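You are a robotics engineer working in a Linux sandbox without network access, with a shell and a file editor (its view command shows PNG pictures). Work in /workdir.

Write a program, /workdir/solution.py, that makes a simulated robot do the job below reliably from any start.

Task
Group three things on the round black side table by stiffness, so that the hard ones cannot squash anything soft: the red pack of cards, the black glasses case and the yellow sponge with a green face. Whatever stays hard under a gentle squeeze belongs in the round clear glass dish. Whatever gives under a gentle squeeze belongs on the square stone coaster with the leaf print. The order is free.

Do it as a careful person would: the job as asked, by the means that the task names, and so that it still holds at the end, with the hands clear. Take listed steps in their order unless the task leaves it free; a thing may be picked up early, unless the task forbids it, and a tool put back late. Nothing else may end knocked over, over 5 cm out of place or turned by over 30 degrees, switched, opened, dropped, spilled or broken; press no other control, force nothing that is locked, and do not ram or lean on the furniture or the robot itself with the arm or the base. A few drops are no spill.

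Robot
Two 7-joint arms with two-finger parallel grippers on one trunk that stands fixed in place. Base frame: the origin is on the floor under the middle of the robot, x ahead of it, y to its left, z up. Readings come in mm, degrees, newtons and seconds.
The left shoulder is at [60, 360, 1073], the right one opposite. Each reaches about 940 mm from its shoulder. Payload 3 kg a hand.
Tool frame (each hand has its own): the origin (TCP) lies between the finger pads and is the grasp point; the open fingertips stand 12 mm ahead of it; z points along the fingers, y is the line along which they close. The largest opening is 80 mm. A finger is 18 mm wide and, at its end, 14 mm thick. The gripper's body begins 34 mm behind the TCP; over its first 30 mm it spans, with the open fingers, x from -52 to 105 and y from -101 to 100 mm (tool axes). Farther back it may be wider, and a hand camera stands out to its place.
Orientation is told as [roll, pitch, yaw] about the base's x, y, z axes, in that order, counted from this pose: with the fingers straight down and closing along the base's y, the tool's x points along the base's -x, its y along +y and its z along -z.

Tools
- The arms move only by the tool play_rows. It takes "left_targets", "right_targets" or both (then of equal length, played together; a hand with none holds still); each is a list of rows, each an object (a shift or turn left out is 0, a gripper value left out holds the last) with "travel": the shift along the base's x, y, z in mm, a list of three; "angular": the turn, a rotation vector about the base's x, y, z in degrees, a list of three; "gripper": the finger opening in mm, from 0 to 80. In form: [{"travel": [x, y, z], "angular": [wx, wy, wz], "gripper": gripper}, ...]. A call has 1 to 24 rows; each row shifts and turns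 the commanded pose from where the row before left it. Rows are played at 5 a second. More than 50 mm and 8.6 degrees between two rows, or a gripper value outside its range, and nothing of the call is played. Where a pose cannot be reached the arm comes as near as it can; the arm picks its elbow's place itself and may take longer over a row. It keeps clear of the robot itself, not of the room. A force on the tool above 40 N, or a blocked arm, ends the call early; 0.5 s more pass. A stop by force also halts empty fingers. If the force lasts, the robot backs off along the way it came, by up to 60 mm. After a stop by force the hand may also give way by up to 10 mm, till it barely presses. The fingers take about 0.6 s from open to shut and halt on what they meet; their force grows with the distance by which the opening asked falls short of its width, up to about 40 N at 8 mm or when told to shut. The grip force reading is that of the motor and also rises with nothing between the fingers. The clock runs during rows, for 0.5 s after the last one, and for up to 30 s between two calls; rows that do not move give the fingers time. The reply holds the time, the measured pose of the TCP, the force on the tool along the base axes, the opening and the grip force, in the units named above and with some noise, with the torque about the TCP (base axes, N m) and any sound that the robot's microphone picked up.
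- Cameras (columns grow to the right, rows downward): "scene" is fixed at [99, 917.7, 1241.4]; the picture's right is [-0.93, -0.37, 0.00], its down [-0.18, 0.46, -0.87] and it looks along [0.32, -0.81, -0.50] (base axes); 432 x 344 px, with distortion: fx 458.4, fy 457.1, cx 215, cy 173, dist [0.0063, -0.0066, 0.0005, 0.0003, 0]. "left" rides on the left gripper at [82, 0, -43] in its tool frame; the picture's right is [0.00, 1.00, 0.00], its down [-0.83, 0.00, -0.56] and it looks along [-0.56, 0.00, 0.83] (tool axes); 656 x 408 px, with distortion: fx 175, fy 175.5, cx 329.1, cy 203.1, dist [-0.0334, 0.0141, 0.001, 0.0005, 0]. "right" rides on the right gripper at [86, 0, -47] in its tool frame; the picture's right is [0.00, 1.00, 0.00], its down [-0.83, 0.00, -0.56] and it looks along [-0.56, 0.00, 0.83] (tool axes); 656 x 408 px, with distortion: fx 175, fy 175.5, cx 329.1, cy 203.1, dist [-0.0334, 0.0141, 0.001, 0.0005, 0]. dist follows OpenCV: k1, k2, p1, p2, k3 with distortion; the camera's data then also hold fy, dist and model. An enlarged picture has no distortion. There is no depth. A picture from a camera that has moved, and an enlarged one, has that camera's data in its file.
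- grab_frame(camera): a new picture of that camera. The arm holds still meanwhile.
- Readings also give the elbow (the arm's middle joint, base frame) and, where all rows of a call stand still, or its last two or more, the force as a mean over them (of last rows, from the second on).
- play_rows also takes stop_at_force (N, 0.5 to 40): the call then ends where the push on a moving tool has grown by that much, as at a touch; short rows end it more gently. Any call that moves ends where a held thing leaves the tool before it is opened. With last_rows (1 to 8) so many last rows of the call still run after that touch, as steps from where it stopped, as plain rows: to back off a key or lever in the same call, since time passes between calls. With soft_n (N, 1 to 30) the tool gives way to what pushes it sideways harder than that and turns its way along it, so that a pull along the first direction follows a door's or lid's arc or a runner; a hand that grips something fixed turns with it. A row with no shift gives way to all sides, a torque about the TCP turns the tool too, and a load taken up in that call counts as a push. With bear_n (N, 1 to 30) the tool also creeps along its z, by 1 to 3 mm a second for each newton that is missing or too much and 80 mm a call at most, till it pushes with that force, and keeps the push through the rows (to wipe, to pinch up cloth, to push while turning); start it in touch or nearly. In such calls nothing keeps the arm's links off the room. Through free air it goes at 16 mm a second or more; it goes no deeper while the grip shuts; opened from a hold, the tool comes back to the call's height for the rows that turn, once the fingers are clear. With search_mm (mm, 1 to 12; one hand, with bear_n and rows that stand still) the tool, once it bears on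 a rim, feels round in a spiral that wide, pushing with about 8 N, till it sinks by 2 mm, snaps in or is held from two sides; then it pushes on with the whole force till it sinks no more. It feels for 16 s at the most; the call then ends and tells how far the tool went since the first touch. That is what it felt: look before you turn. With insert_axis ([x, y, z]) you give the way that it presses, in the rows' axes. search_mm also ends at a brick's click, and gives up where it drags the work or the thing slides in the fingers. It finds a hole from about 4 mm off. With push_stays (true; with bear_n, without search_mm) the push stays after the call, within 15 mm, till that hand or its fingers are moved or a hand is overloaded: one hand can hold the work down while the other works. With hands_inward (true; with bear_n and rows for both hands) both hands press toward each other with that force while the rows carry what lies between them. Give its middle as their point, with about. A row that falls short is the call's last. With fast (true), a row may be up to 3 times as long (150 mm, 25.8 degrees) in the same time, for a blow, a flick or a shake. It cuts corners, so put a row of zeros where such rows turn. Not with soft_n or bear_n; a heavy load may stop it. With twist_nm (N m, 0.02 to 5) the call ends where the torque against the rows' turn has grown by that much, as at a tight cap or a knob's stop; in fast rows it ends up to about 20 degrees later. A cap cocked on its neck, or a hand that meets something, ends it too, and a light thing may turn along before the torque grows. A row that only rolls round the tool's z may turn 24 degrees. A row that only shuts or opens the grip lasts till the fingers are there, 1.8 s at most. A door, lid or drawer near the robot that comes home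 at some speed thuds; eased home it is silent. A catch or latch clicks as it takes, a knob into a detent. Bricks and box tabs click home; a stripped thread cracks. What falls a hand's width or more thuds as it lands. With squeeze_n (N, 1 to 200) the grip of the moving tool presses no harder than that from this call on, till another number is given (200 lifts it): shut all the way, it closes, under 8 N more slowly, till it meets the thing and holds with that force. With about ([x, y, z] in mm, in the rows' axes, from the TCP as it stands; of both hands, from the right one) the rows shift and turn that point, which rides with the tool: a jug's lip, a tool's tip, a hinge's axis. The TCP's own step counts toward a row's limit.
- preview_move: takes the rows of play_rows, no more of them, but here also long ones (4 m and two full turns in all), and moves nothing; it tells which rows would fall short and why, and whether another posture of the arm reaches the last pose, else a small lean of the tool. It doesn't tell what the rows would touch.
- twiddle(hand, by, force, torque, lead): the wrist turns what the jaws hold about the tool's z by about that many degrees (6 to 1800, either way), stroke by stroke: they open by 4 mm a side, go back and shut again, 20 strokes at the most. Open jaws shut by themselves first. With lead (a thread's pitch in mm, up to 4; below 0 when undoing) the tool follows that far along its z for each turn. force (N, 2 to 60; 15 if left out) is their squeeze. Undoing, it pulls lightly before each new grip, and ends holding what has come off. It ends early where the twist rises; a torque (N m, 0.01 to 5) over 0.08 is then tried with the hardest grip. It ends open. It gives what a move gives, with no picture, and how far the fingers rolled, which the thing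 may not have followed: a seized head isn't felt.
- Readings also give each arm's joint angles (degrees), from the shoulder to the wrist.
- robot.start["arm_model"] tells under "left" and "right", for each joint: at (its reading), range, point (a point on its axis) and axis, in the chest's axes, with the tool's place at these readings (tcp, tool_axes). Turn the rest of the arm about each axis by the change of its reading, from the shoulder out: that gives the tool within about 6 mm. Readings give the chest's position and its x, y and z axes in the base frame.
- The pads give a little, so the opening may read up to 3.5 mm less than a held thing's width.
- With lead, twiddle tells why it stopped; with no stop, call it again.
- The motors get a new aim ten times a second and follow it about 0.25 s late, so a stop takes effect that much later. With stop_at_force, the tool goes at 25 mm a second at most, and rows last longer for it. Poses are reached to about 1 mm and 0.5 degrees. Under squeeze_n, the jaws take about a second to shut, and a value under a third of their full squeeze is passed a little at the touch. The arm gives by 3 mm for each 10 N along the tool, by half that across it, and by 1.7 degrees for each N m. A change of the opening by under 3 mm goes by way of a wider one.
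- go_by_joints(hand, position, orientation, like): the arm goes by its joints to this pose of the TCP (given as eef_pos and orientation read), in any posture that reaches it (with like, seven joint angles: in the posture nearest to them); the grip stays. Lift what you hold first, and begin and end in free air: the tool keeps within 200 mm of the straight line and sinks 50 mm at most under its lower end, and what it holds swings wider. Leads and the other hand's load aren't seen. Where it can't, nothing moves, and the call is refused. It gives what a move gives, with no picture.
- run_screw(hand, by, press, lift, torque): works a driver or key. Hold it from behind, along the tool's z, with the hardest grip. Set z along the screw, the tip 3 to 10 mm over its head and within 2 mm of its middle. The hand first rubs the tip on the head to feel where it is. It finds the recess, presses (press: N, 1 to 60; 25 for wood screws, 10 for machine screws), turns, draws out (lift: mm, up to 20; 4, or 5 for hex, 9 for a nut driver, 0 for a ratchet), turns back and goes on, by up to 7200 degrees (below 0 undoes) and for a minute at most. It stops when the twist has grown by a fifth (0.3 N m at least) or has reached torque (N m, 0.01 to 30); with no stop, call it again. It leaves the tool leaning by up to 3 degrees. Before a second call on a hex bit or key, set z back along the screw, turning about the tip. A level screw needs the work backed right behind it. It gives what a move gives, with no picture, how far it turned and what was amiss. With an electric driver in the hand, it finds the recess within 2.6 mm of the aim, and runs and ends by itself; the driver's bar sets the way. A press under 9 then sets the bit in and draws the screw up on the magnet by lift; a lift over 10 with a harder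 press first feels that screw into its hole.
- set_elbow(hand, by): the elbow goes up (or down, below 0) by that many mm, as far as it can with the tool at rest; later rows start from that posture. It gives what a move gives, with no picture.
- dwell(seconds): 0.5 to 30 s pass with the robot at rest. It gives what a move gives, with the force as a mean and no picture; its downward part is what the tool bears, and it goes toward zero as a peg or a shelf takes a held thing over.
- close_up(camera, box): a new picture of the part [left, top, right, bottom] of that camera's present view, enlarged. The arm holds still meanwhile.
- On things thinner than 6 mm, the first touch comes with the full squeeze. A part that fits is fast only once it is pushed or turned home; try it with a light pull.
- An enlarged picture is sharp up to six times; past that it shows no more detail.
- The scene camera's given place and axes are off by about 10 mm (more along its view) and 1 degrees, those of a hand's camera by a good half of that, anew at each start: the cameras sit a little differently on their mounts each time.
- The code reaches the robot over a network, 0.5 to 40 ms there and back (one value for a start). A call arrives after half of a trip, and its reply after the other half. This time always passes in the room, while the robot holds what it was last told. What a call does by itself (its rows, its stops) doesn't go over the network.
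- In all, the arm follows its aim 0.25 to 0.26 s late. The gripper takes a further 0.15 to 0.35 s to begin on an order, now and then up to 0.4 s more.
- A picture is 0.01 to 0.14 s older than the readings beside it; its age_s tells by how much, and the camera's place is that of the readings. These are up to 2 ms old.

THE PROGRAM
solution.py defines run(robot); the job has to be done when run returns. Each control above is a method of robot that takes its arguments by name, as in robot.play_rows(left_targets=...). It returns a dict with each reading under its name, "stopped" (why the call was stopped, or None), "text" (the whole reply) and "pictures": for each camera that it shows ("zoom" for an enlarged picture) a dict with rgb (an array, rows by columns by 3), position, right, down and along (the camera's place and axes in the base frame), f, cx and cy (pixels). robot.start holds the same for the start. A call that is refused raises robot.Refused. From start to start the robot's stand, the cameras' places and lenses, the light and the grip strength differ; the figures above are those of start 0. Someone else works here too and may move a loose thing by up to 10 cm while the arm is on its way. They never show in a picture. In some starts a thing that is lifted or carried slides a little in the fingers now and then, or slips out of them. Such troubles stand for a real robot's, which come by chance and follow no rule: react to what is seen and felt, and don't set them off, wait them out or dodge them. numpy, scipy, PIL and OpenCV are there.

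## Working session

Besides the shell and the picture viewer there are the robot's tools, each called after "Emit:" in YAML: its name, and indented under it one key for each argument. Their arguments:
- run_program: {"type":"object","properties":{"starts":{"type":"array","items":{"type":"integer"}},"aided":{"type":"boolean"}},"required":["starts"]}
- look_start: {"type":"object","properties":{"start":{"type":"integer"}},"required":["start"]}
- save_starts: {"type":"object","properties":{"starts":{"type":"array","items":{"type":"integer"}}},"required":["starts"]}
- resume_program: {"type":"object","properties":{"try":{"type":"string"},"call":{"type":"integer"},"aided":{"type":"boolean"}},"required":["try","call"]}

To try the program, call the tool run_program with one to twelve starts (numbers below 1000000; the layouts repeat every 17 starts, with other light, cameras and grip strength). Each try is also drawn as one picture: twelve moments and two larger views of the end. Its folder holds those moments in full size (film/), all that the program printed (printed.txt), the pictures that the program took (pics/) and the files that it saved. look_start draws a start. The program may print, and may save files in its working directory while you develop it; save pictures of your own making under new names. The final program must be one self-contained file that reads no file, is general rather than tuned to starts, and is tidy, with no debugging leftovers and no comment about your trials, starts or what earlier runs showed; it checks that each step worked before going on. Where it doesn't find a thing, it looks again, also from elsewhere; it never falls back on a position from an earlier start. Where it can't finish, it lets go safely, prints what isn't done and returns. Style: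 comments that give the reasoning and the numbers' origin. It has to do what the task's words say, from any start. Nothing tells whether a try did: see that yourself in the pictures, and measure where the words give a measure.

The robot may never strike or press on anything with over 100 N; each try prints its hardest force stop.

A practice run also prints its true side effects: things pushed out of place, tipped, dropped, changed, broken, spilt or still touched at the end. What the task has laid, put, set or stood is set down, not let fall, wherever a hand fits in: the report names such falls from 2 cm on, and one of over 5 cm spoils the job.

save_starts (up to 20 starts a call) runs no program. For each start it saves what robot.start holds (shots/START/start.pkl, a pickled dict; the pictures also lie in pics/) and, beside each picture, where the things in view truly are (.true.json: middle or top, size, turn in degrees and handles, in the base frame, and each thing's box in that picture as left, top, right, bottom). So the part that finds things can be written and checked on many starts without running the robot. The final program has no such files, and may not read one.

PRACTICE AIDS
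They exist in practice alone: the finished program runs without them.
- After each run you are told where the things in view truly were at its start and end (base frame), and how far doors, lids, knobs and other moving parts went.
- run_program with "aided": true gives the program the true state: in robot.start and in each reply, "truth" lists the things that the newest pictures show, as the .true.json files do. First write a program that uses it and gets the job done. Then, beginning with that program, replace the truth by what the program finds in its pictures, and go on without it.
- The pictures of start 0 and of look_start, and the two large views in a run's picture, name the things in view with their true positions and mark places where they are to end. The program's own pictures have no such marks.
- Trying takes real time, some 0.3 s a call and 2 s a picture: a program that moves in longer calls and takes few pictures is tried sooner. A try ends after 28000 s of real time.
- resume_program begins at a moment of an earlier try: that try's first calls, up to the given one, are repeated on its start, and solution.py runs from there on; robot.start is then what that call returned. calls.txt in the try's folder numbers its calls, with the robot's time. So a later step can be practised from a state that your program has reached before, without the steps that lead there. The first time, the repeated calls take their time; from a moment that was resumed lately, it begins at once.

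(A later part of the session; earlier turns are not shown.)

View /workdir/v/a.png

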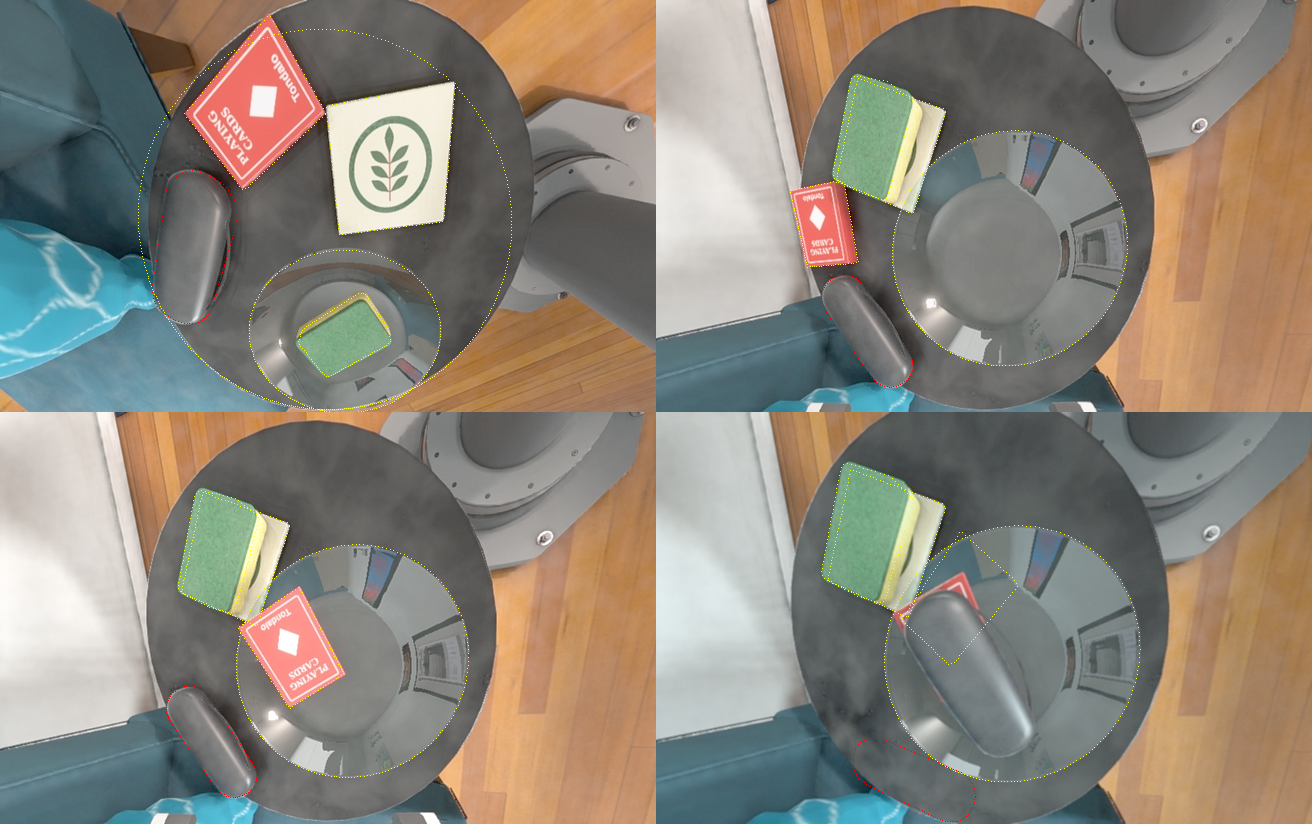

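```bash
cd /workdir && ls && wc -l *.py
```

```text
aided1.py
aided2.py
an1.py
ba0.py
ba1.py
ba2.py
col.py
cov.py
getp.py
lst.py
mont.py
p1_vision.py
pics
runs
shots
solution.py
start0
tv0.py
tv1.py
v
xlib.py
  104 aided1.py
  113 aided2.py
   24 an1.py
   50 ba0.py
   52 ba1.py
   35 ba2.py
   26 col.py
   35 cov.py
   13 getp.py
   11 lst.py
    8 mont.py
  440 p1_vision.py
  113 solution.py
   39 tv0.py
   24 tv1.py
   30 xlib.py
 1117 total
```

```bash
cd /workdir && cat p1_vision.py
```

```text
import itertools
from dataclasses import dataclass, field, replace

import cv2
import numpy as np
from scipy.ndimage import binary_fill_holes, gaussian_filter1d
from scipy.sparse import coo_matrix
from scipy.sparse.csgraph import connected_components
from scipy.spatial.transform import Rotation

# ---------------------------------------------------------------- the things
# Lengths are in mm, angles in degrees and forces in N throughout.

UP = np.array([0.0, 0.0, 1.0])
CARDS, CASE, SPONGE = "pack of cards", "glasses case", "sponge"
DISH, COASTER, TABLE = "glass dish", "stone coaster", "side table"
THINGS = (SPONGE, CARDS, CASE)

# Length, width and height of each thing, and the radii of its rounded edges.
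SIZE = {CARDS: (92, 66, 19), SPONGE: (90, 60, 31), CASE: (159, 64, 40), COASTER: (100, 100, 9.5)}
ROUNDING = {CARDS: (0.5, 0.5, 0.5), SPONGE: (6, 6, 2), CASE: (30, 28, 18), COASTER: (1, 1, 1)}
# A thin rigid bow stands out from the middle of one long side of the case.
BOW_OUT, BOW_HALF_LENGTH = 9.0, 52.0
TABLE_RADIUS = 200.0
# The dish's inside, as heights over the table at these radii: a flat floor, then the wall.
DISH_RADII = (64, 71, 79, 87, 95, 103, 105)
DISH_HEIGHTS = (6.5, 11.5, 17, 26.5, 37, 44, 44)
DISH_RADIUS, RIM_HEIGHT = DISH_RADII[-1], DISH_HEIGHTS[-1]


def heading(degrees):
    """The level unit vector at this angle from the base's x."""
    angle = np.radians(degrees)
    return np.stack([np.cos(angle), np.sin(angle), 0 * angle], -1)


def bearing(vector):
    return float(np.degrees(np.arctan2(vector[1], vector[0])))


def turn(rotation_vector):
    return Rotation.from_rotvec(rotation_vector, degrees=True).as_matrix()


def turn_between(start, end):
    return Rotation.from_matrix(end @ start.T).as_rotvec(degrees=True)


def normalised(vectors):
    return vectors / (np.linalg.norm(vectors, axis=-1, keepdims=True) + 1e-12)


def level_distance(a, b):
    return np.linalg.norm((np.asarray(a) - b)[..., :2], axis=-1)


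def rounded_box(name):
    """Points whose convex hull is the thing, in its own axes."""
    radii = np.array(ROUNDING[name], float)
    angles = np.linspace(0, 90, 7 if name == CASE else 3)
    octant = np.array([np.cos(e) * heading(a) + np.sin(e) * UP
                       for a in angles for e in np.radians(angles)])
    corner = np.array(SIZE[name]) / 2 - radii + np.unique(octant.round(6), axis=0) * radii
    return np.vstack([corner * signs for signs in itertools.product((1, -1), repeat=3)])


# The dish and the table are seen by their rims.
SHAPE = {name: rounded_box(name) for name in SIZE}
SHAPE[DISH] = DISH_RADIUS * heading(np.arange(0, 360, 5))
SHAPE[TABLE] = TABLE_RADIUS * heading(np.arange(0, 360, 5))


@dataclass
class Body:
    """Where a thing is. The columns of axes are its length, width and height."""
    name: str
    centre: np.ndarray
    axes: np.ndarray = field(default_factory=lambda: np.eye(3))
    support: float = 0.0  # the share of its outline that the pictures bore out

    def points(self):
        return self.centre + SHAPE[self.name] @ self.axes.T

    def tilt(self):
        return float(np.degrees(np.arccos(min(1.0, abs(self.axes[2, 2])))))


# ------------------------------------------------------------------ pictures

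class View:
    """A picture with its camera; mount is the correction of the camera's given pose."""

    def __init__(self, picture, camera, mount=np.zeros(6)):
        self.camera = camera
        self.rgb = np.ascontiguousarray(picture["rgb"])
        self.lens = np.array([[picture["f"], 0, picture["cx"]],
                              [0, picture.get("fy", picture["f"]), picture["cy"]], [0, 0, 1]])
        if picture.get("dist") is not None:
            self.rgb = cv2.undistort(self.rgb, self.lens, np.array(picture["dist"], float))
        self.given_position = np.array(picture["position"], float)
        self.given_axes = Rotation.from_matrix(
            np.column_stack([picture["right"], picture["down"], picture["along"]])).as_matrix()
        self.correct(mount)
        smooth = cv2.GaussianBlur(self.rgb.astype(np.float32) / 255, (0, 0), 0.7)
        self.masks = colour_masks(smooth)
        # In logarithms an edge is as strong in dim light as in bright light;
        # the offset keeps the grain of the darkest parts down.
        self.tones = np.log(smooth + 0.06)

    def correct(self, mount):
        """Shift (first three) and turn (last three) the camera in its own axes."""
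        self.position = self.given_position + self.given_axes @ mount[:3]
        self.axes = self.given_axes @ turn(mount[3:])

    def project(self, points):
        seen = (points - self.position) @ self.axes @ self.lens.T
        return seen[..., :2] / np.maximum(seen[..., 2:], 1.0)

    def rays(self, pixels):
        lifted = np.concatenate([pixels, np.ones_like(pixels[..., :1])], -1)
        return normalised(lifted @ np.linalg.inv(self.lens).T @ self.axes.T)

    def shows(self, pixels):
        height, width = self.rgb.shape[:2]
        return ((pixels > 2) & (pixels < [width - 3, height - 3])).all(-1)

    def sample(self, image, pixels):
        return cv2.remap(image, pixels.astype(np.float32), None, cv2.INTER_LINEAR,
                         borderMode=cv2.BORDER_REPLICATE)


def colour_masks(rgb):
    hue, saturation, value = cv2.split(cv2.cvtColor(rgb, cv2.COLOR_RGB2HSV))
    chroma = saturation * value
    # The wooden floor has a hue of 20 to 30 degrees: red ends below it and yellow begins above.
    red = ((hue < 12) | (hue > 345)) & (saturation > 0.5) & (chroma > 0.13)
    green = (hue > 65) & (hue < 158) & (saturation > 0.27) & (chroma > 0.075)
    yellow = (hue > 40) & (hue <= 65) & (saturation > 0.42) & (chroma > 0.14)
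    # The coaster's cream takes on the camera's cast, so it is told by being pale.
    pale = (value > 0.5) & (saturation < 0.4)
    return {CARDS: red.astype(np.float32), SPONGE: (green | yellow).astype(np.float32),
            COASTER: pale.astype(np.float32)}


def triangulate(views, pixels, weights):
    """The points nearest to the rays through pixels[point, view], and their misses in pixels."""
    rays = np.stack([view.rays(pixels[:, i]) for i, view in enumerate(views)], 1)
    origins = np.array([view.position for view in views])
    across = (np.eye(3) - rays[..., None] * rays[..., None, :]) * weights[..., None, None]
    points = np.linalg.solve(across.sum(1) + 1e-9 * np.eye(3),
                             (across @ origins[..., None]).sum(1))[..., 0]
    return points, np.stack([view.project(points) - pixels[:, i]
                             for i, view in enumerate(views)], 1)


def match_features(views):
    """Spots that several views show: their pixels[spot, view], and 1 where a view has one."""
    sift = cv2.SIFT_create(1500, contrastThreshold=0.02, enable_precise_upscale=True)
    spots, looks = [], []
    for view in views:
        grey = cv2.cvtColor(view.rgb, cv2.COLOR_RGB2GRAY) / 255
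        keys, descriptors = sift.detectAndCompute((255 * grey ** 0.6).astype(np.uint8), None)
        spots.append(np.array([key.pt for key in keys]).reshape(-1, 2))
        looks.append(descriptors)
    first = np.cumsum([0] + [len(s) for s in spots])
    links = [np.zeros((0, 2), int)]
    for i, j in itertools.combinations(range(len(views)), 2):
        if min(len(spots[i]), len(spots[j])) < 2:
            continue
        pairs = np.array([(best.queryIdx, best.trainIdx)
                          for best, second in cv2.BFMatcher().knnMatch(looks[i], looks[j], k=2)
                          if best.distance < 0.75 * second.distance], int).reshape(-1, 2)
        pixels = np.stack([spots[i][pairs[:, 0]], spots[j][pairs[:, 1]]], 1)
        points, misses = triangulate([views[i], views[j]], pixels, np.ones(pairs.shape))
        # The mounts' errors explain a miss of up to 10 pixels; a spot lies
        # under the cameras and not far under the floor.
        sound = ((np.linalg.norm(misses, axis=2).max(1) < 10) & (points[:, 2] > -300)
                 & (points[:, 2] < min(views[i].position[2], views[j].position[2]) - 80))
        links.append(pairs[sound] + [first[i], first[j]])
    links = np.vstack(links)
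    graph = coo_matrix((np.ones(len(links)), links.T), shape=(first[-1], first[-1]))
    count, labels = connected_components(graph, directed=False)
    pixels, seen = np.zeros((count, len(views), 2)), np.zeros((count, len(views)))
    for i in range(len(views)):
        own = labels[first[i]:first[i + 1]]
        pixels[own, i] = spots[i]
        np.add.at(seen[:, i], own, 1)
    seen = (seen == 1).astype(float)
    shared = seen.sum(1) >= 2
    return pixels[shared], seen[shared]


def calibrate(views):
    """Bundle adjustment: each hand camera's mount, and the spots on which the views then agree."""
    pixels, seen = match_features(views)
    # The mounts are off by some 5 mm, more along the view, and 0.6 degrees. The arm adds
    # an error of its own to each view, under the 1 mm to which it reaches a pose.
    spread = np.concatenate([np.tile([4, 4, 8, 0.6, 0.6, 0.6], 2),
                             np.tile([0.8, 0.8, 0.8, 0.15, 0.15, 0.15], len(views))])

    def misses_for(unknowns, weights):
        parts = unknowns.reshape(-1, 6)
        for view, own in zip(views, parts[2:]):
            view.correct(parts[int(view.camera == "right")] + own)
        return triangulate(views, pixels, weights)

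    unknowns, weights = np.zeros(len(spread)), seen
    # The miss that still counts shrinks step by step, which sheds the false matches.
    for tolerance in (8, 8, 6, 6, 4, 3, 2, 2, 1, 1, 0.7, 0.7, 0.5, 0.5, 0.5):
        points, misses = misses_for(unknowns, weights)
        trust = seen / (1 + (misses ** 2).sum(2) / tolerance ** 2) ** 2
        pixels_per_mm = np.stack([view.lens[0, 0] / np.linalg.norm(points - view.position, axis=1)
                                  for view in views], 1)
        weights = (trust + 1e-6 * seen) * pixels_per_mm ** 2
        scale = np.sqrt(trust)[..., None] / 0.3  # a spot is good to 0.3 pixels
        error = (misses_for(unknowns, weights)[1] * scale).ravel()
        slopes = np.stack([((misses_for(unknowns + 1e-3 * step, weights)[1] * scale).ravel()
                            - error) / 1e-3 for step in np.eye(len(unknowns))], 1)
        unknowns = unknowns - np.linalg.solve(slopes.T @ slopes + np.diag(spread ** -2.0),
                                              slopes.T @ error + unknowns / spread ** 2)
    points, misses = misses_for(unknowns, weights)
    agreeing = ((np.linalg.norm(misses, axis=2) < 0.7) * seen).sum(1)
    return ({"left": unknowns[:6], "right": unknowns[6:12]},
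            points[agreeing >= np.maximum(2, seen.sum(1) - 1)])


# ---------------------------------------------------------- fitting outlines

def silhouette(body, view):
    """The edges of the body's outline: both ends, and the outward normal of the
    plane through each edge and the camera."""
    points = body.points()
    starts = points[cv2.convexHull(view.project(points).astype(np.float32),
                                   returnPoints=False).ravel()]
    ends = np.roll(starts, -1, 0)
    normals = normalised(np.cross(starts - view.position, ends - view.position))
    return starts, ends, -normals * np.sign(normals @ (body.centre - view.position))[:, None]


def outline(body, view, spacing=3.0):
    """Evenly spread points of the body's outline, with their outward normals."""
    starts, ends, normals = silhouette(body, view)
    lengths = np.linalg.norm(np.cross(ends - starts, normalised(starts - view.position)), axis=1)
    run = np.concatenate([[0], np.cumsum(lengths)])
    places = np.arange(0, run[-1], spacing)
    edge = np.searchsorted(run, places, "right") - 1
    share = (places - run[edge]) / lengths[edge]
    return starts[edge] + share[:, None] * (ends - starts)[edge], normals[edge]


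def outside_by(body, view, rays):
    """How far the rays pass outside the body's outline, and how that changes with its pose."""
    starts, ends, normals = silhouette(body, view)
    angles = rays @ normals.T
    edge = angles.argmax(1)
    along = np.cross((ends - starts)[edge], rays)
    share = -(np.cross(starts[edge] - view.position, rays) * along).sum(1) / (
        (along ** 2).sum(1) + 1e-9)
    nearest = starts[edge] + np.clip(share, 0, 1)[:, None] * (ends - starts)[edge]
    slopes = np.hstack([normals[edge], np.radians(np.cross(nearest - body.centre, normals[edge]))])
    return angles.max(1) * np.linalg.norm(nearest - view.position, axis=1), slopes


def fit_step(body, guess, marks, spread, tolerance):
    """Move the body's outline toward the marks, each (view, rays, weights).
    spread says how far its shift and turn may be expected to differ from the guess."""
    stiffness = np.array(spread, float) ** -2
    matrix = np.diag(stiffness)
    pull = stiffness * np.concatenate([guess.centre - body.centre,
                                       turn_between(body.axes, guess.axes)])
    for view, rays, weights in marks:
        distance, slopes = outside_by(body, view, rays)
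        # Neighbouring marks err together: it takes about five to tell one thing.
        trust = 0.2 * weights / (1 + (distance / tolerance) ** 2) ** 2
        matrix += slopes.T @ (slopes * trust[:, None])
        pull += slopes.T @ (trust * distance)
    step = np.linalg.solve(matrix, pull)
    return replace(body, centre=body.centre + step[:3], axes=turn(step[3:]) @ body.axes)


def edge_marks(body, view, reach):
    """For each point of the body's outline, the clearest edge within reach of it."""
    points, normals = outline(body, view)
    step = 0.4
    offsets = np.arange(-reach - 2, reach + 2, step)
    pixels = view.project(points[:, None] + offsets[:, None] * normals[:, None])
    # Smoothing along the outline keeps the edges that run with it.
    profile = gaussian_filter1d(view.sample(view.tones, pixels), 1.5, axis=0, mode="wrap")
    slope = gaussian_filter1d(profile, 0.6 / step, axis=1, order=1) / step
    if body.name == COASTER:
        # Only a fall from pale stone counts, not the edge of what lies on it.
        inside = view.sample(view.masks[COASTER], view.project(
            points[:, None] + (offsets[:, None] - 2) * normals[:, None]))
        strength = np.maximum(0, -slope.mean(2)) * inside / 2
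    else:
        strength = np.sqrt((slope ** 2).mean(2))
    # A step of 5 % per mm is a clear edge; a stronger one should not count for much more.
    strength = strength / (strength + 0.05) * view.shows(pixels)
    peaks = (strength >= np.roll(strength, 1, 1)) & (strength >= np.roll(strength, -1, 1))
    best = (strength * peaks * np.exp(-0.5 * (offsets / reach) ** 2)).argmax(1)
    rows = np.arange(len(points))
    return view, view.rays(pixels[rows, best]), np.clip(strength[rows, best] * 3 - 0.5, 0, 1)


def fit_edges(guess, views, spread, reaches=(6, 5, 4, 3, 2, 2)):
    body = guess
    for reach in reaches:
        marks = [edge_marks(body, view, reach) for view in views]
        for _ in range(3):
            body = fit_step(body, guess, marks, spread, reach / 2)
    borne_out = np.concatenate([weights * (abs(outside_by(body, view, rays)[0]) < 1.5)
                                for view, rays, weights in marks])
    return replace(body, support=float(borne_out.mean()))


def colour_marks(name, view, near):
    """The border of the patch of the thing's colour that lies at the point near."""
    pixels_per_mm = view.lens[0, 0] / np.linalg.norm(near - view.position)
    # Closing bridges the print on the cards. Opening takes off lines under 5 mm,
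    # like the coaster's green ring, and specks of reflection.
    mask = cv2.morphologyEx(view.masks[name].astype(np.uint8), cv2.MORPH_CLOSE, np.ones((3, 3)))
    width = 2 * int(2.5 * pixels_per_mm) + 3
    mask = cv2.morphologyEx(binary_fill_holes(mask).astype(np.uint8), cv2.MORPH_OPEN,
                            cv2.getStructuringElement(cv2.MORPH_ELLIPSE, (width, width)))
    spot = tuple(map(float, view.project(near)))
    borders = [border for border in cv2.findContours(mask, cv2.RETR_EXTERNAL,
                                                     cv2.CHAIN_APPROX_NONE)[0]
               if cv2.pointPolygonTest(border, spot, True) > -30 * pixels_per_mm]
    if not borders:
        return None
    border = max(borders, key=cv2.contourArea)[::max(1, round(3 * pixels_per_mm)), 0].astype(float)
    border = border[view.shows(border)]
    return (view, view.rays(border), np.ones(len(border))) if len(border) > 10 else None


def fit_colour(guesses, views, spread):
    """The best fit of the thing's outline to its colour's, from any of the guesses."""
    marks = [colour_marks(guesses[0].name, view, guesses[0].centre) for view in views]
    marks = [mark for mark in marks if mark is not None]
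    if len(marks) < min(2, len(views)):
        return replace(guesses[0], support=0.0)
    fits = []
    for guess in guesses:
        body = guess
        for tolerance in (20, 12, 8, 5, 4, 3, 2, 2, 1.5):
            body = fit_step(body, guess, marks, spread, tolerance)
        near = sum(np.exp(-0.5 * (outside_by(body, view, rays)[0] / 1.5) ** 2).sum()
                   for view, rays, _ in marks)
        whole = sum(max(len(rays), len(outline(body, view)[0])) for view, rays, _ in marks)
        fits.append(replace(body, support=float(near / whole)))
    return max(fits, key=lambda fit: fit.support)


# ------------------------------------------------------- searching the table

CELL = 2.0  # the grain of the maps of the table


class Map:
    """What the views show of one level plane round a point, seen from above."""

    def __init__(self, views, middle, height):
        steps = np.arange(-270, 270 + CELL, CELL)
        x, y = np.meshgrid(middle[0] + steps, middle[1] + steps)
        self.points = np.dstack([x, y, np.full_like(x, height)])
        self.views = views
        self.pixels = [view.project(self.points) for view in views]
        self.shown = [view.shows(pixels) for view, pixels in zip(views, self.pixels)]

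    def colour(self, name):
        """The share of the views in which each cell has the thing's colour."""
        return sum(view.sample(view.masks[name], pixels) * shown for view, pixels, shown
                   in zip(self.views, self.pixels, self.shown)) / len(self.views)

    def edges(self):
        """The edges' directions as doubled angles: an edge that lies in this plane adds
        up over the views, whichever side is the brighter, while clutter cancels."""
        total = 0
        for view, pixels, shown in zip(self.views, self.pixels, self.shown):
            tones = cv2.GaussianBlur(view.sample(view.tones, pixels), (0, 0), 0.6)
            slope = (np.gradient(tones, axis=1) + 1j * np.gradient(tones, axis=0)) / CELL
            total = total + shown * (slope ** 2).mean(2) / ((abs(slope) ** 2).mean(2) + 0.025 ** 2)
        return total / len(self.views)


def correlate(image, stencil):
    return cv2.filter2D(image.astype(np.float32), -1, stencil.astype(np.float32),
                        borderType=cv2.BORDER_CONSTANT)


def stencils(name, yaw):
    """The thing's footprint, and its outline as doubled angles, each with a sum of 1."""
    corners = (SHAPE[name] @ turn(yaw * UP).T)[:, :2] / CELL
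    half = int(abs(corners).max()) + 5
    area = np.zeros((2 * half + 1, 2 * half + 1), np.uint8)
    hull = cv2.convexHull(((corners + half) * 16).round().astype(np.int32))
    cv2.fillConvexPoly(area, hull, 255, cv2.LINE_8, 4)
    area = cv2.GaussianBlur(area / 255, (0, 0), 1.3)
    slope = np.gradient(area, axis=1) + 1j * np.gradient(area, axis=0)
    return area / area.sum(), slope ** 2 / (abs(slope) ** 2).sum()


def outline_guesses(name, views, middle, heights, radius, count):
    """The likeliest level poses of a thing with its centre within radius of the middle."""
    yaws = {CASE: range(0, 180, 5), COASTER: range(0, 90, 5)}.get(name, [0])
    found = []
    for height in heights:
        plane = Map(views, middle, height)
        edges = plane.edges()
        bright = sum(plane.colour(other) for other in (CARDS, SPONGE, COASTER))
        for yaw in yaws:
            area, border = stencils(name, yaw)
            score = correlate(edges.real, border.real) + correlate(edges.imag, border.imag)
            if name == CASE:  # it is dark all over
                score -= correlate(bright, area)
            elif name == COASTER:  # it is pale, where the sponge doesn't cover it
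                score += correlate(plane.colour(COASTER) + 0.5 * plane.colour(SPONGE), area)
            score[level_distance(plane.points, middle) > radius] = -np.inf
            best = np.unravel_index(score.argmax(), score.shape)
            found.append((score[best], Body(name, plane.points[best], turn(yaw * UP))))
    guesses = []
    for _, body in sorted(found, key=lambda pair: -pair[0]):
        if all(np.linalg.norm(body.centre - other.centre) > 10
               or abs(body.axes[:, 0] @ other.axes[:, 0]) < 0.98 for other in guesses):
            guesses.append(body)
    return guesses[:count]


def colour_guesses(name, views, middle):
    """Poses to try at the biggest patch of the thing's colour: flat, on a side and on end."""
    spots = []
    for rise in (10, 25, 40, 55):
        plane = Map(views, middle, middle[2] + rise)
        score = cv2.GaussianBlur(plane.colour(name) ** 2, (0, 0), 20 / CELL)
        best = np.unravel_index(score.argmax(), score.shape)
        spots.append((score[best], plane.points[best]))
    centre = max(spots, key=lambda pair: pair[0])[1]
    return [Body(name, centre, turn(yaw * UP) @ turn(attitude))
            for attitude in ((0, 0, 0), (40, 0, 0), (-40, 0, 0), (90, 0, 0), (0, 90, 0))
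            for yaw in range(0, 180, 45)]
```

```bash
cd /workdir && cat aided2.py && cat tv0.py tv1.py
```

```text
import numpy as np, pickle, time
from scipy.spatial.transform import Rotation as Rot
_f=open('dbg.txt','w',buffering=1)
import builtins
def print(*a): builtins.print(*a,file=_f)
R0=np.diag([-1.,1,-1])
def ori(yaw,pitch=0,roll=0):
    return Rot.from_euler('z',yaw,degrees=True).as_matrix()@Rot.from_euler('yx',[pitch,roll],degrees=True).as_matrix()@R0
def unit(a): return np.array([np.cos(np.radians(a)),np.sin(np.radians(a)),0])
class X:
    def __init__(s,robot):
        s.r=robot; s.last=robot.start; s.log=[]; s.T={}; s.note(robot.start,'start')
        s.cmd={h:s.pose(h) for h in ('left','right')}
    def note(s,o,tag):
        for t in o.get('truth',[]):
            old=s.T.get(t['name'])
            if old is not None and np.linalg.norm(np.subtract(old['centre'],t['centre']))>2.5:
                print('     truth',tag,t['name'],old['centre'],'->',t['centre'],t.get('yaw'),t.get('tilt'))
            if old is None or np.linalg.norm(np.subtract(old['centre'],t['centre']))>0: s.T[t['name']]=t
    def pose(s,h):
        return np.array(s.last[h+'_eef_pos']), Rot.from_euler('xyz',s.last[h+'_orientation'],degrees=True).as_matrix()@R0
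    def call(s,name,tag='',**k):
        o=getattr(s.r,name)(**k)
        s.log.append((name,tag,k,o))
        if 'left_eef_pos' in o: s.last=o
        s.note(o,name)
        return o
    def go(s,h,p=None,R=None,step=40,grip=None,**k):
        p0,Rc=s.cmd[h]
        p=p0 if p is None else np.array(p,float); R=Rc if R is None else R
        w=Rot.from_matrix(R@Rc.T).as_rotvec(degrees=True)
        n=int(max(1,np.ceil(np.linalg.norm(p-p0)/step),np.ceil(np.linalg.norm(w)/8)))
        row={'travel':((p-p0)/n).tolist(),'angular':(w/n).tolist()}
        if grip is not None: row['gripper']=grip
        while n>0:
            o=s.call('play_rows',**{h+'_targets':[row]*min(n,23)+[{}]},**k); n-=23
            if o['stopped']: break
        s.cmd[h]=s.pose(h) if o['stopped'] else ((p+s.pose(h)[0])/2,R)
        print('go',h[0],np.round(p),'err',np.round(o[h+'_eef_pos']-p,1),'gap',o[h+'_finger_gap'],'t',o['t'],o['stopped'] or '')
        return o
    def grip(s,h,g,n=2,**k):
        o=s.call('play_rows',**{h+'_targets':[{'gripper':g}]+[{}]*n},**k)
        print('  grip',g,k,'gap',o[h+'_finger_gap'],'gf',o[h+'_grasp_force'],o['t'],o['stopped'] or '')
        return o[h+'_finger_gap']
    def look(s,h,tag,pts=None):
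        if pts is None: return s.call('grab_frame',tag,camera=h)
        p,R=s.pose(h); c=p+R@[85.5,0,-47.6]
        A=np.array([[0,1,0],[-.827,0,-.562],[-.562,0,.827]])@R.T
        q=(pts-c)@A.T; uv=175*q[:,:2]/np.maximum(q[:,2:],1)+[329,203]
        b=np.clip(np.r_[uv.min(0),uv.max(0)],0,[656,408,656,408])
        return s.call('close_up',tag,camera=h,box=[int(v) for v in b])
    def thing(s,n):
        t=s.T[n]; c=np.array(t['centre'])
        if n=='sponge':
            k=np.array(t['corners']); a=k[1]-k[0]; b=k[2]-k[1]; a=a if np.linalg.norm(a[:2])>np.linalg.norm(b[:2]) else b
            y=np.degrees(np.arctan2(a[1],a[0]))
        else: y=t['yaw']+(90 if t['size'][1]>t['size'][0]+5 else 0)
        return c,y
def ring(c,r): return np.array([c+r*unit(a) for a in range(0,360,20)])
PARK={'left':[430,380,850],'right':[430,-330,850]}
def run(robot):
    x=X(robot)
    try: job(x)
    finally: pickle.dump((robot.start,x.log),open('log.pkl','wb'))
def job(x):
    tc=x.thing('glass dish')[0]+[29,-58,-22]
    def view(h,az,tilt,yaw,dist,tag,tg=None,rad=215):
        tg=tc if tg is None else tg
        T=Rot.from_rotvec(tilt*unit(az+90),degrees=True).as_matrix(); R=T@ori(yaw,18)
        x.go(h,tg+T@[0,0,dist]-R@[85.5,0,-47.6],R,grip=80); x.look(h,tag,ring(tg,rad))
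    x.go('right',PARK['right'])
    lo=tc+[10,-90,0]
    for v in [(90,20,-100,340),(180,25,-10,340),(90,20,80,340)]: view('left',*v,'survey')
    view('left',-90,15,80,200,'survey',lo,140)
    x.go('left',PARK['left'],ori(0))
    view('right',-90,20,-80,340,'survey'); view('right',90,15,-80,200,'survey',lo,140)
    for v in [(180,25,10,340),(-90,20,100,340)]: view('right',*v,'survey')
    for n,h,dz in [('sponge','right',4),('pack of cards','right',5),('glasses case','left',6)]:
        if h=='left':
            x.go('right',PARK['right'],ori(0)); x.go('left',tc+[0,0,250],ori(40))
        for attempt in range(4):
            for hov in (110,48,48,48):
                c,y=x.thing(n); mid=60 if h=='right' else 5
                y=(y-mid+90)%180-90+mid
                R=ori(y,0,-5 if h=='left' and y>0 else 0)
                off=5*unit(x.T[n]['yaw']-90) if n=='glasses case' else np.zeros(3)
                x.go(h,c+off+[0,0,hov],R,grip=80); x.look(h,f'hover{hov} '+n,ring(c,140 if hov>100 else 100))
                if hov<100 and np.linalg.norm(x.thing(n)[0]-c)<3: break
            o=x.go(h,c+off+[0,0,dz],stop_at_force=4)
            if o['stopped'] and o[h+'_eef_pos'][2]>c[2]+dz+5:
                x.go(h,c+[0,0,100]); continue
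            g0=x.grip(h,0,5,squeeze_n=2); g1=x.grip(h,0,5,squeeze_n=8)
            soft=g0-g1>4
            if not soft: g1=x.grip(h,0,3,squeeze_n=25)
            x.look(h,'gripped '+n)
            zc=593+dz+{'sponge':15,'pack of cards':16,'glasses case':20}[n]; up=np.r_[c[:2],zc]
            o=x.go(h,up,step=20); x.look(h,'lifted '+n)
            def held(): return x.last[h+'_finger_gap']>g1-(20 if soft else 14)
            if held():
                d,dy=x.thing('stone coaster' if soft else 'glass dish')
                if soft: p=d; R=ori((dy-y+45)%90-45+y); 
                elif h=='right': p=d-38*unit(-15); R=ori(75,0,12)
                else: p=d+24*unit(-15); R=ori(75)
                o=x.go(h,np.r_[p[:2],zc],R,step=20); x.look(h,'over '+n)
            ok=held()
            if ok:
                o=x.go(h,np.r_[p[:2],550],step=4,stop_at_force=2); x.look(h,'down '+n)
                x.grip(h,80 if soft else min(80,g0+8),10 if soft else 2); x.go(h,np.r_[p[:2],640],step=10)
            else: x.go(h,x.cmd[h][0]+[0,0,40])
            view(h,-90,18,40,300,'after '+n); view(h,130,18,40,300,'after '+n)
            d,dy=x.thing('stone coaster' if soft else 'glass dish')
            e=x.thing(n)[0]-d; print('RESULT',n,e,x.T[n].get('tilt'))
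            if np.linalg.norm(e[:2])<(15 if soft else 52) and ok: break
import pickle,glob,time,sys,os
from p1_vision import *
np.set_printoptions(linewidth=200,suppress=True,precision=1)
def load(r):
    st,log=pickle.load(open(r+'/log.pkl','rb'))
    f=r+'/cal2.pkl'
    S=[View(o['pictures']['zoom'],k['camera']) for n,t,k,o in log if t=='survey']
    if not os.path.exists(f):
        m,P=calibrate(S); pickle.dump((m,P,[(v.position,v.axes) for v in S]),open(f,'wb'))
    m,P,pa=pickle.load(open(f,'rb'))
    for v,(p,a) in zip(S,pa): v.position,v.axes=p,a
    T={}; out=[]
    for t in st['truth']: T[t['name']]=t
    for n,t,k,o in log:
        for x in o.get('truth',[]): T[x['name']]=x
        if t and t!='survey' and o.get('pictures') and k['camera']!='scene':
            out.append((t,View(list(o['pictures'].values())[0],k['camera'],m[k['camera']]),dict(T)))
    return st,S,P,out
def true(T,n):
    t=T[n]; c=np.array(t['centre'],float)
    if n==SPONGE:
        k=np.array(t['corners']); a=k[1]-k[0]; b=k[2]-k[1]; a=a if np.linalg.norm(a[:2])>np.linalg.norm(b[:2]) else b; y=bearing(a)
    else: y=t['yaw']+(90 if t['size'][1]>t['size'][0]+5 else 0)
    if n==DISH: c[2]=579
    return Body(n,c,turn(y*UP))
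def err(b,T):
    t=true(T,b.name); m=90 if b.name==COASTER else 180
    dy=0 if b.name==DISH else (bearing(b.axes[:,0])-bearing(t.axes[:,0])+m/2)%m-m/2
    return np.r_[b.centre-t.centre,dy,b.tilt()-(T[b.name].get('tilt') or 0),b.support*100]
def draw(v,bs,g=.6):
    im=(255*(v.rgb[:,:,::-1]/255.)**g).astype(np.uint8).copy()
    for b in bs:
        for u in v.project(outline(b,v)[0]): cv2.circle(im,tuple(int(round(a)) for a in u),0,(0,255,255) if b.name!=CASE else (0,0,255),-1)
    return im
def mont(ims,n,f='v/a.png'):
    h=max(i.shape[0] for i in ims); w=max(i.shape[1] for i in ims)
    ims=[np.pad(i,((0,h-i.shape[0]),(0,w-i.shape[1]),(0,0))) for i in ims]
    while len(ims)%n: ims.append(ims[0]*0)
    cv2.imwrite(f,np.vstack([np.hstack(ims[i:i+n]) for i in range(0,len(ims),n)]))
from tv0 import *
FREE=[30,30,20,30,30,30]; FLAT=[20,20,4,.01,.01,20]
def find(n,V,mid):
    if n in (CARDS,SPONGE): return fit_colour(colour_guesses(n,V,mid),V,FREE)
    hs={CASE:[20,35,50],DISH:[44],COASTER:[9],TABLE:[0]}[n]
    G=outline_guesses(n,V,mid,[mid[2]+h for h in hs],190,3 if n==CASE else 1)
    if n==COASTER: G=[replace(g,centre=g.centre-4.5*UP) for g in G]
    return max((fit_edges(g,V,[10,10,10,3,3,8] if n==CASE else FLAT) for g in G),key=lambda b:b.support)
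if __name__=='__main__':
  E={}; ims=[]
  for r in sorted(glob.glob('runs/006_*')):
    st,S,P,out=load(r); T0={t['name']:t for t in st['truth']}
    mid=true(T0,DISH).centre+[29,-58,-44]
    sets=[('survey',S[4:5]+S[6:],T0)]+[(out[i][0],[out[i][1],out[i+1][1]],out[i+1][2]) for i in range(len(out)-1) if out[i][0].startswith('after') and out[i+1][0]==out[i][0]]
    for tag,V,T in sets:
        bs=[]
        for n in (CARDS,SPONGE,CASE,DISH,COASTER):
            t0=time.time(); b=find(n,V,mid); e=err(b,T); E.setdefault((tag,n),[]).append(np.r_[e,time.time()-t0]); bs.append(b)
            if abs(e[:3]).max()>6 or abs(e[3])>5: print(r,tag,n,e)
        if tag=='survey':
            b=find(TABLE,V,mid+[25,-35,0]); E.setdefault((tag,TABLE),[]).append(np.r_[b.centre-mid,b.support*100]); bs.append(b)
        if r.endswith('17'): ims.append(draw(V[-1],bs))
  for k,e in E.items(): print(k,'mean',np.mean(e,0),'sd',np.std(e,0),'minsup',np.min(e,0)[-2].round())
  mont(ims[:2]+ims[-2:],2)
```

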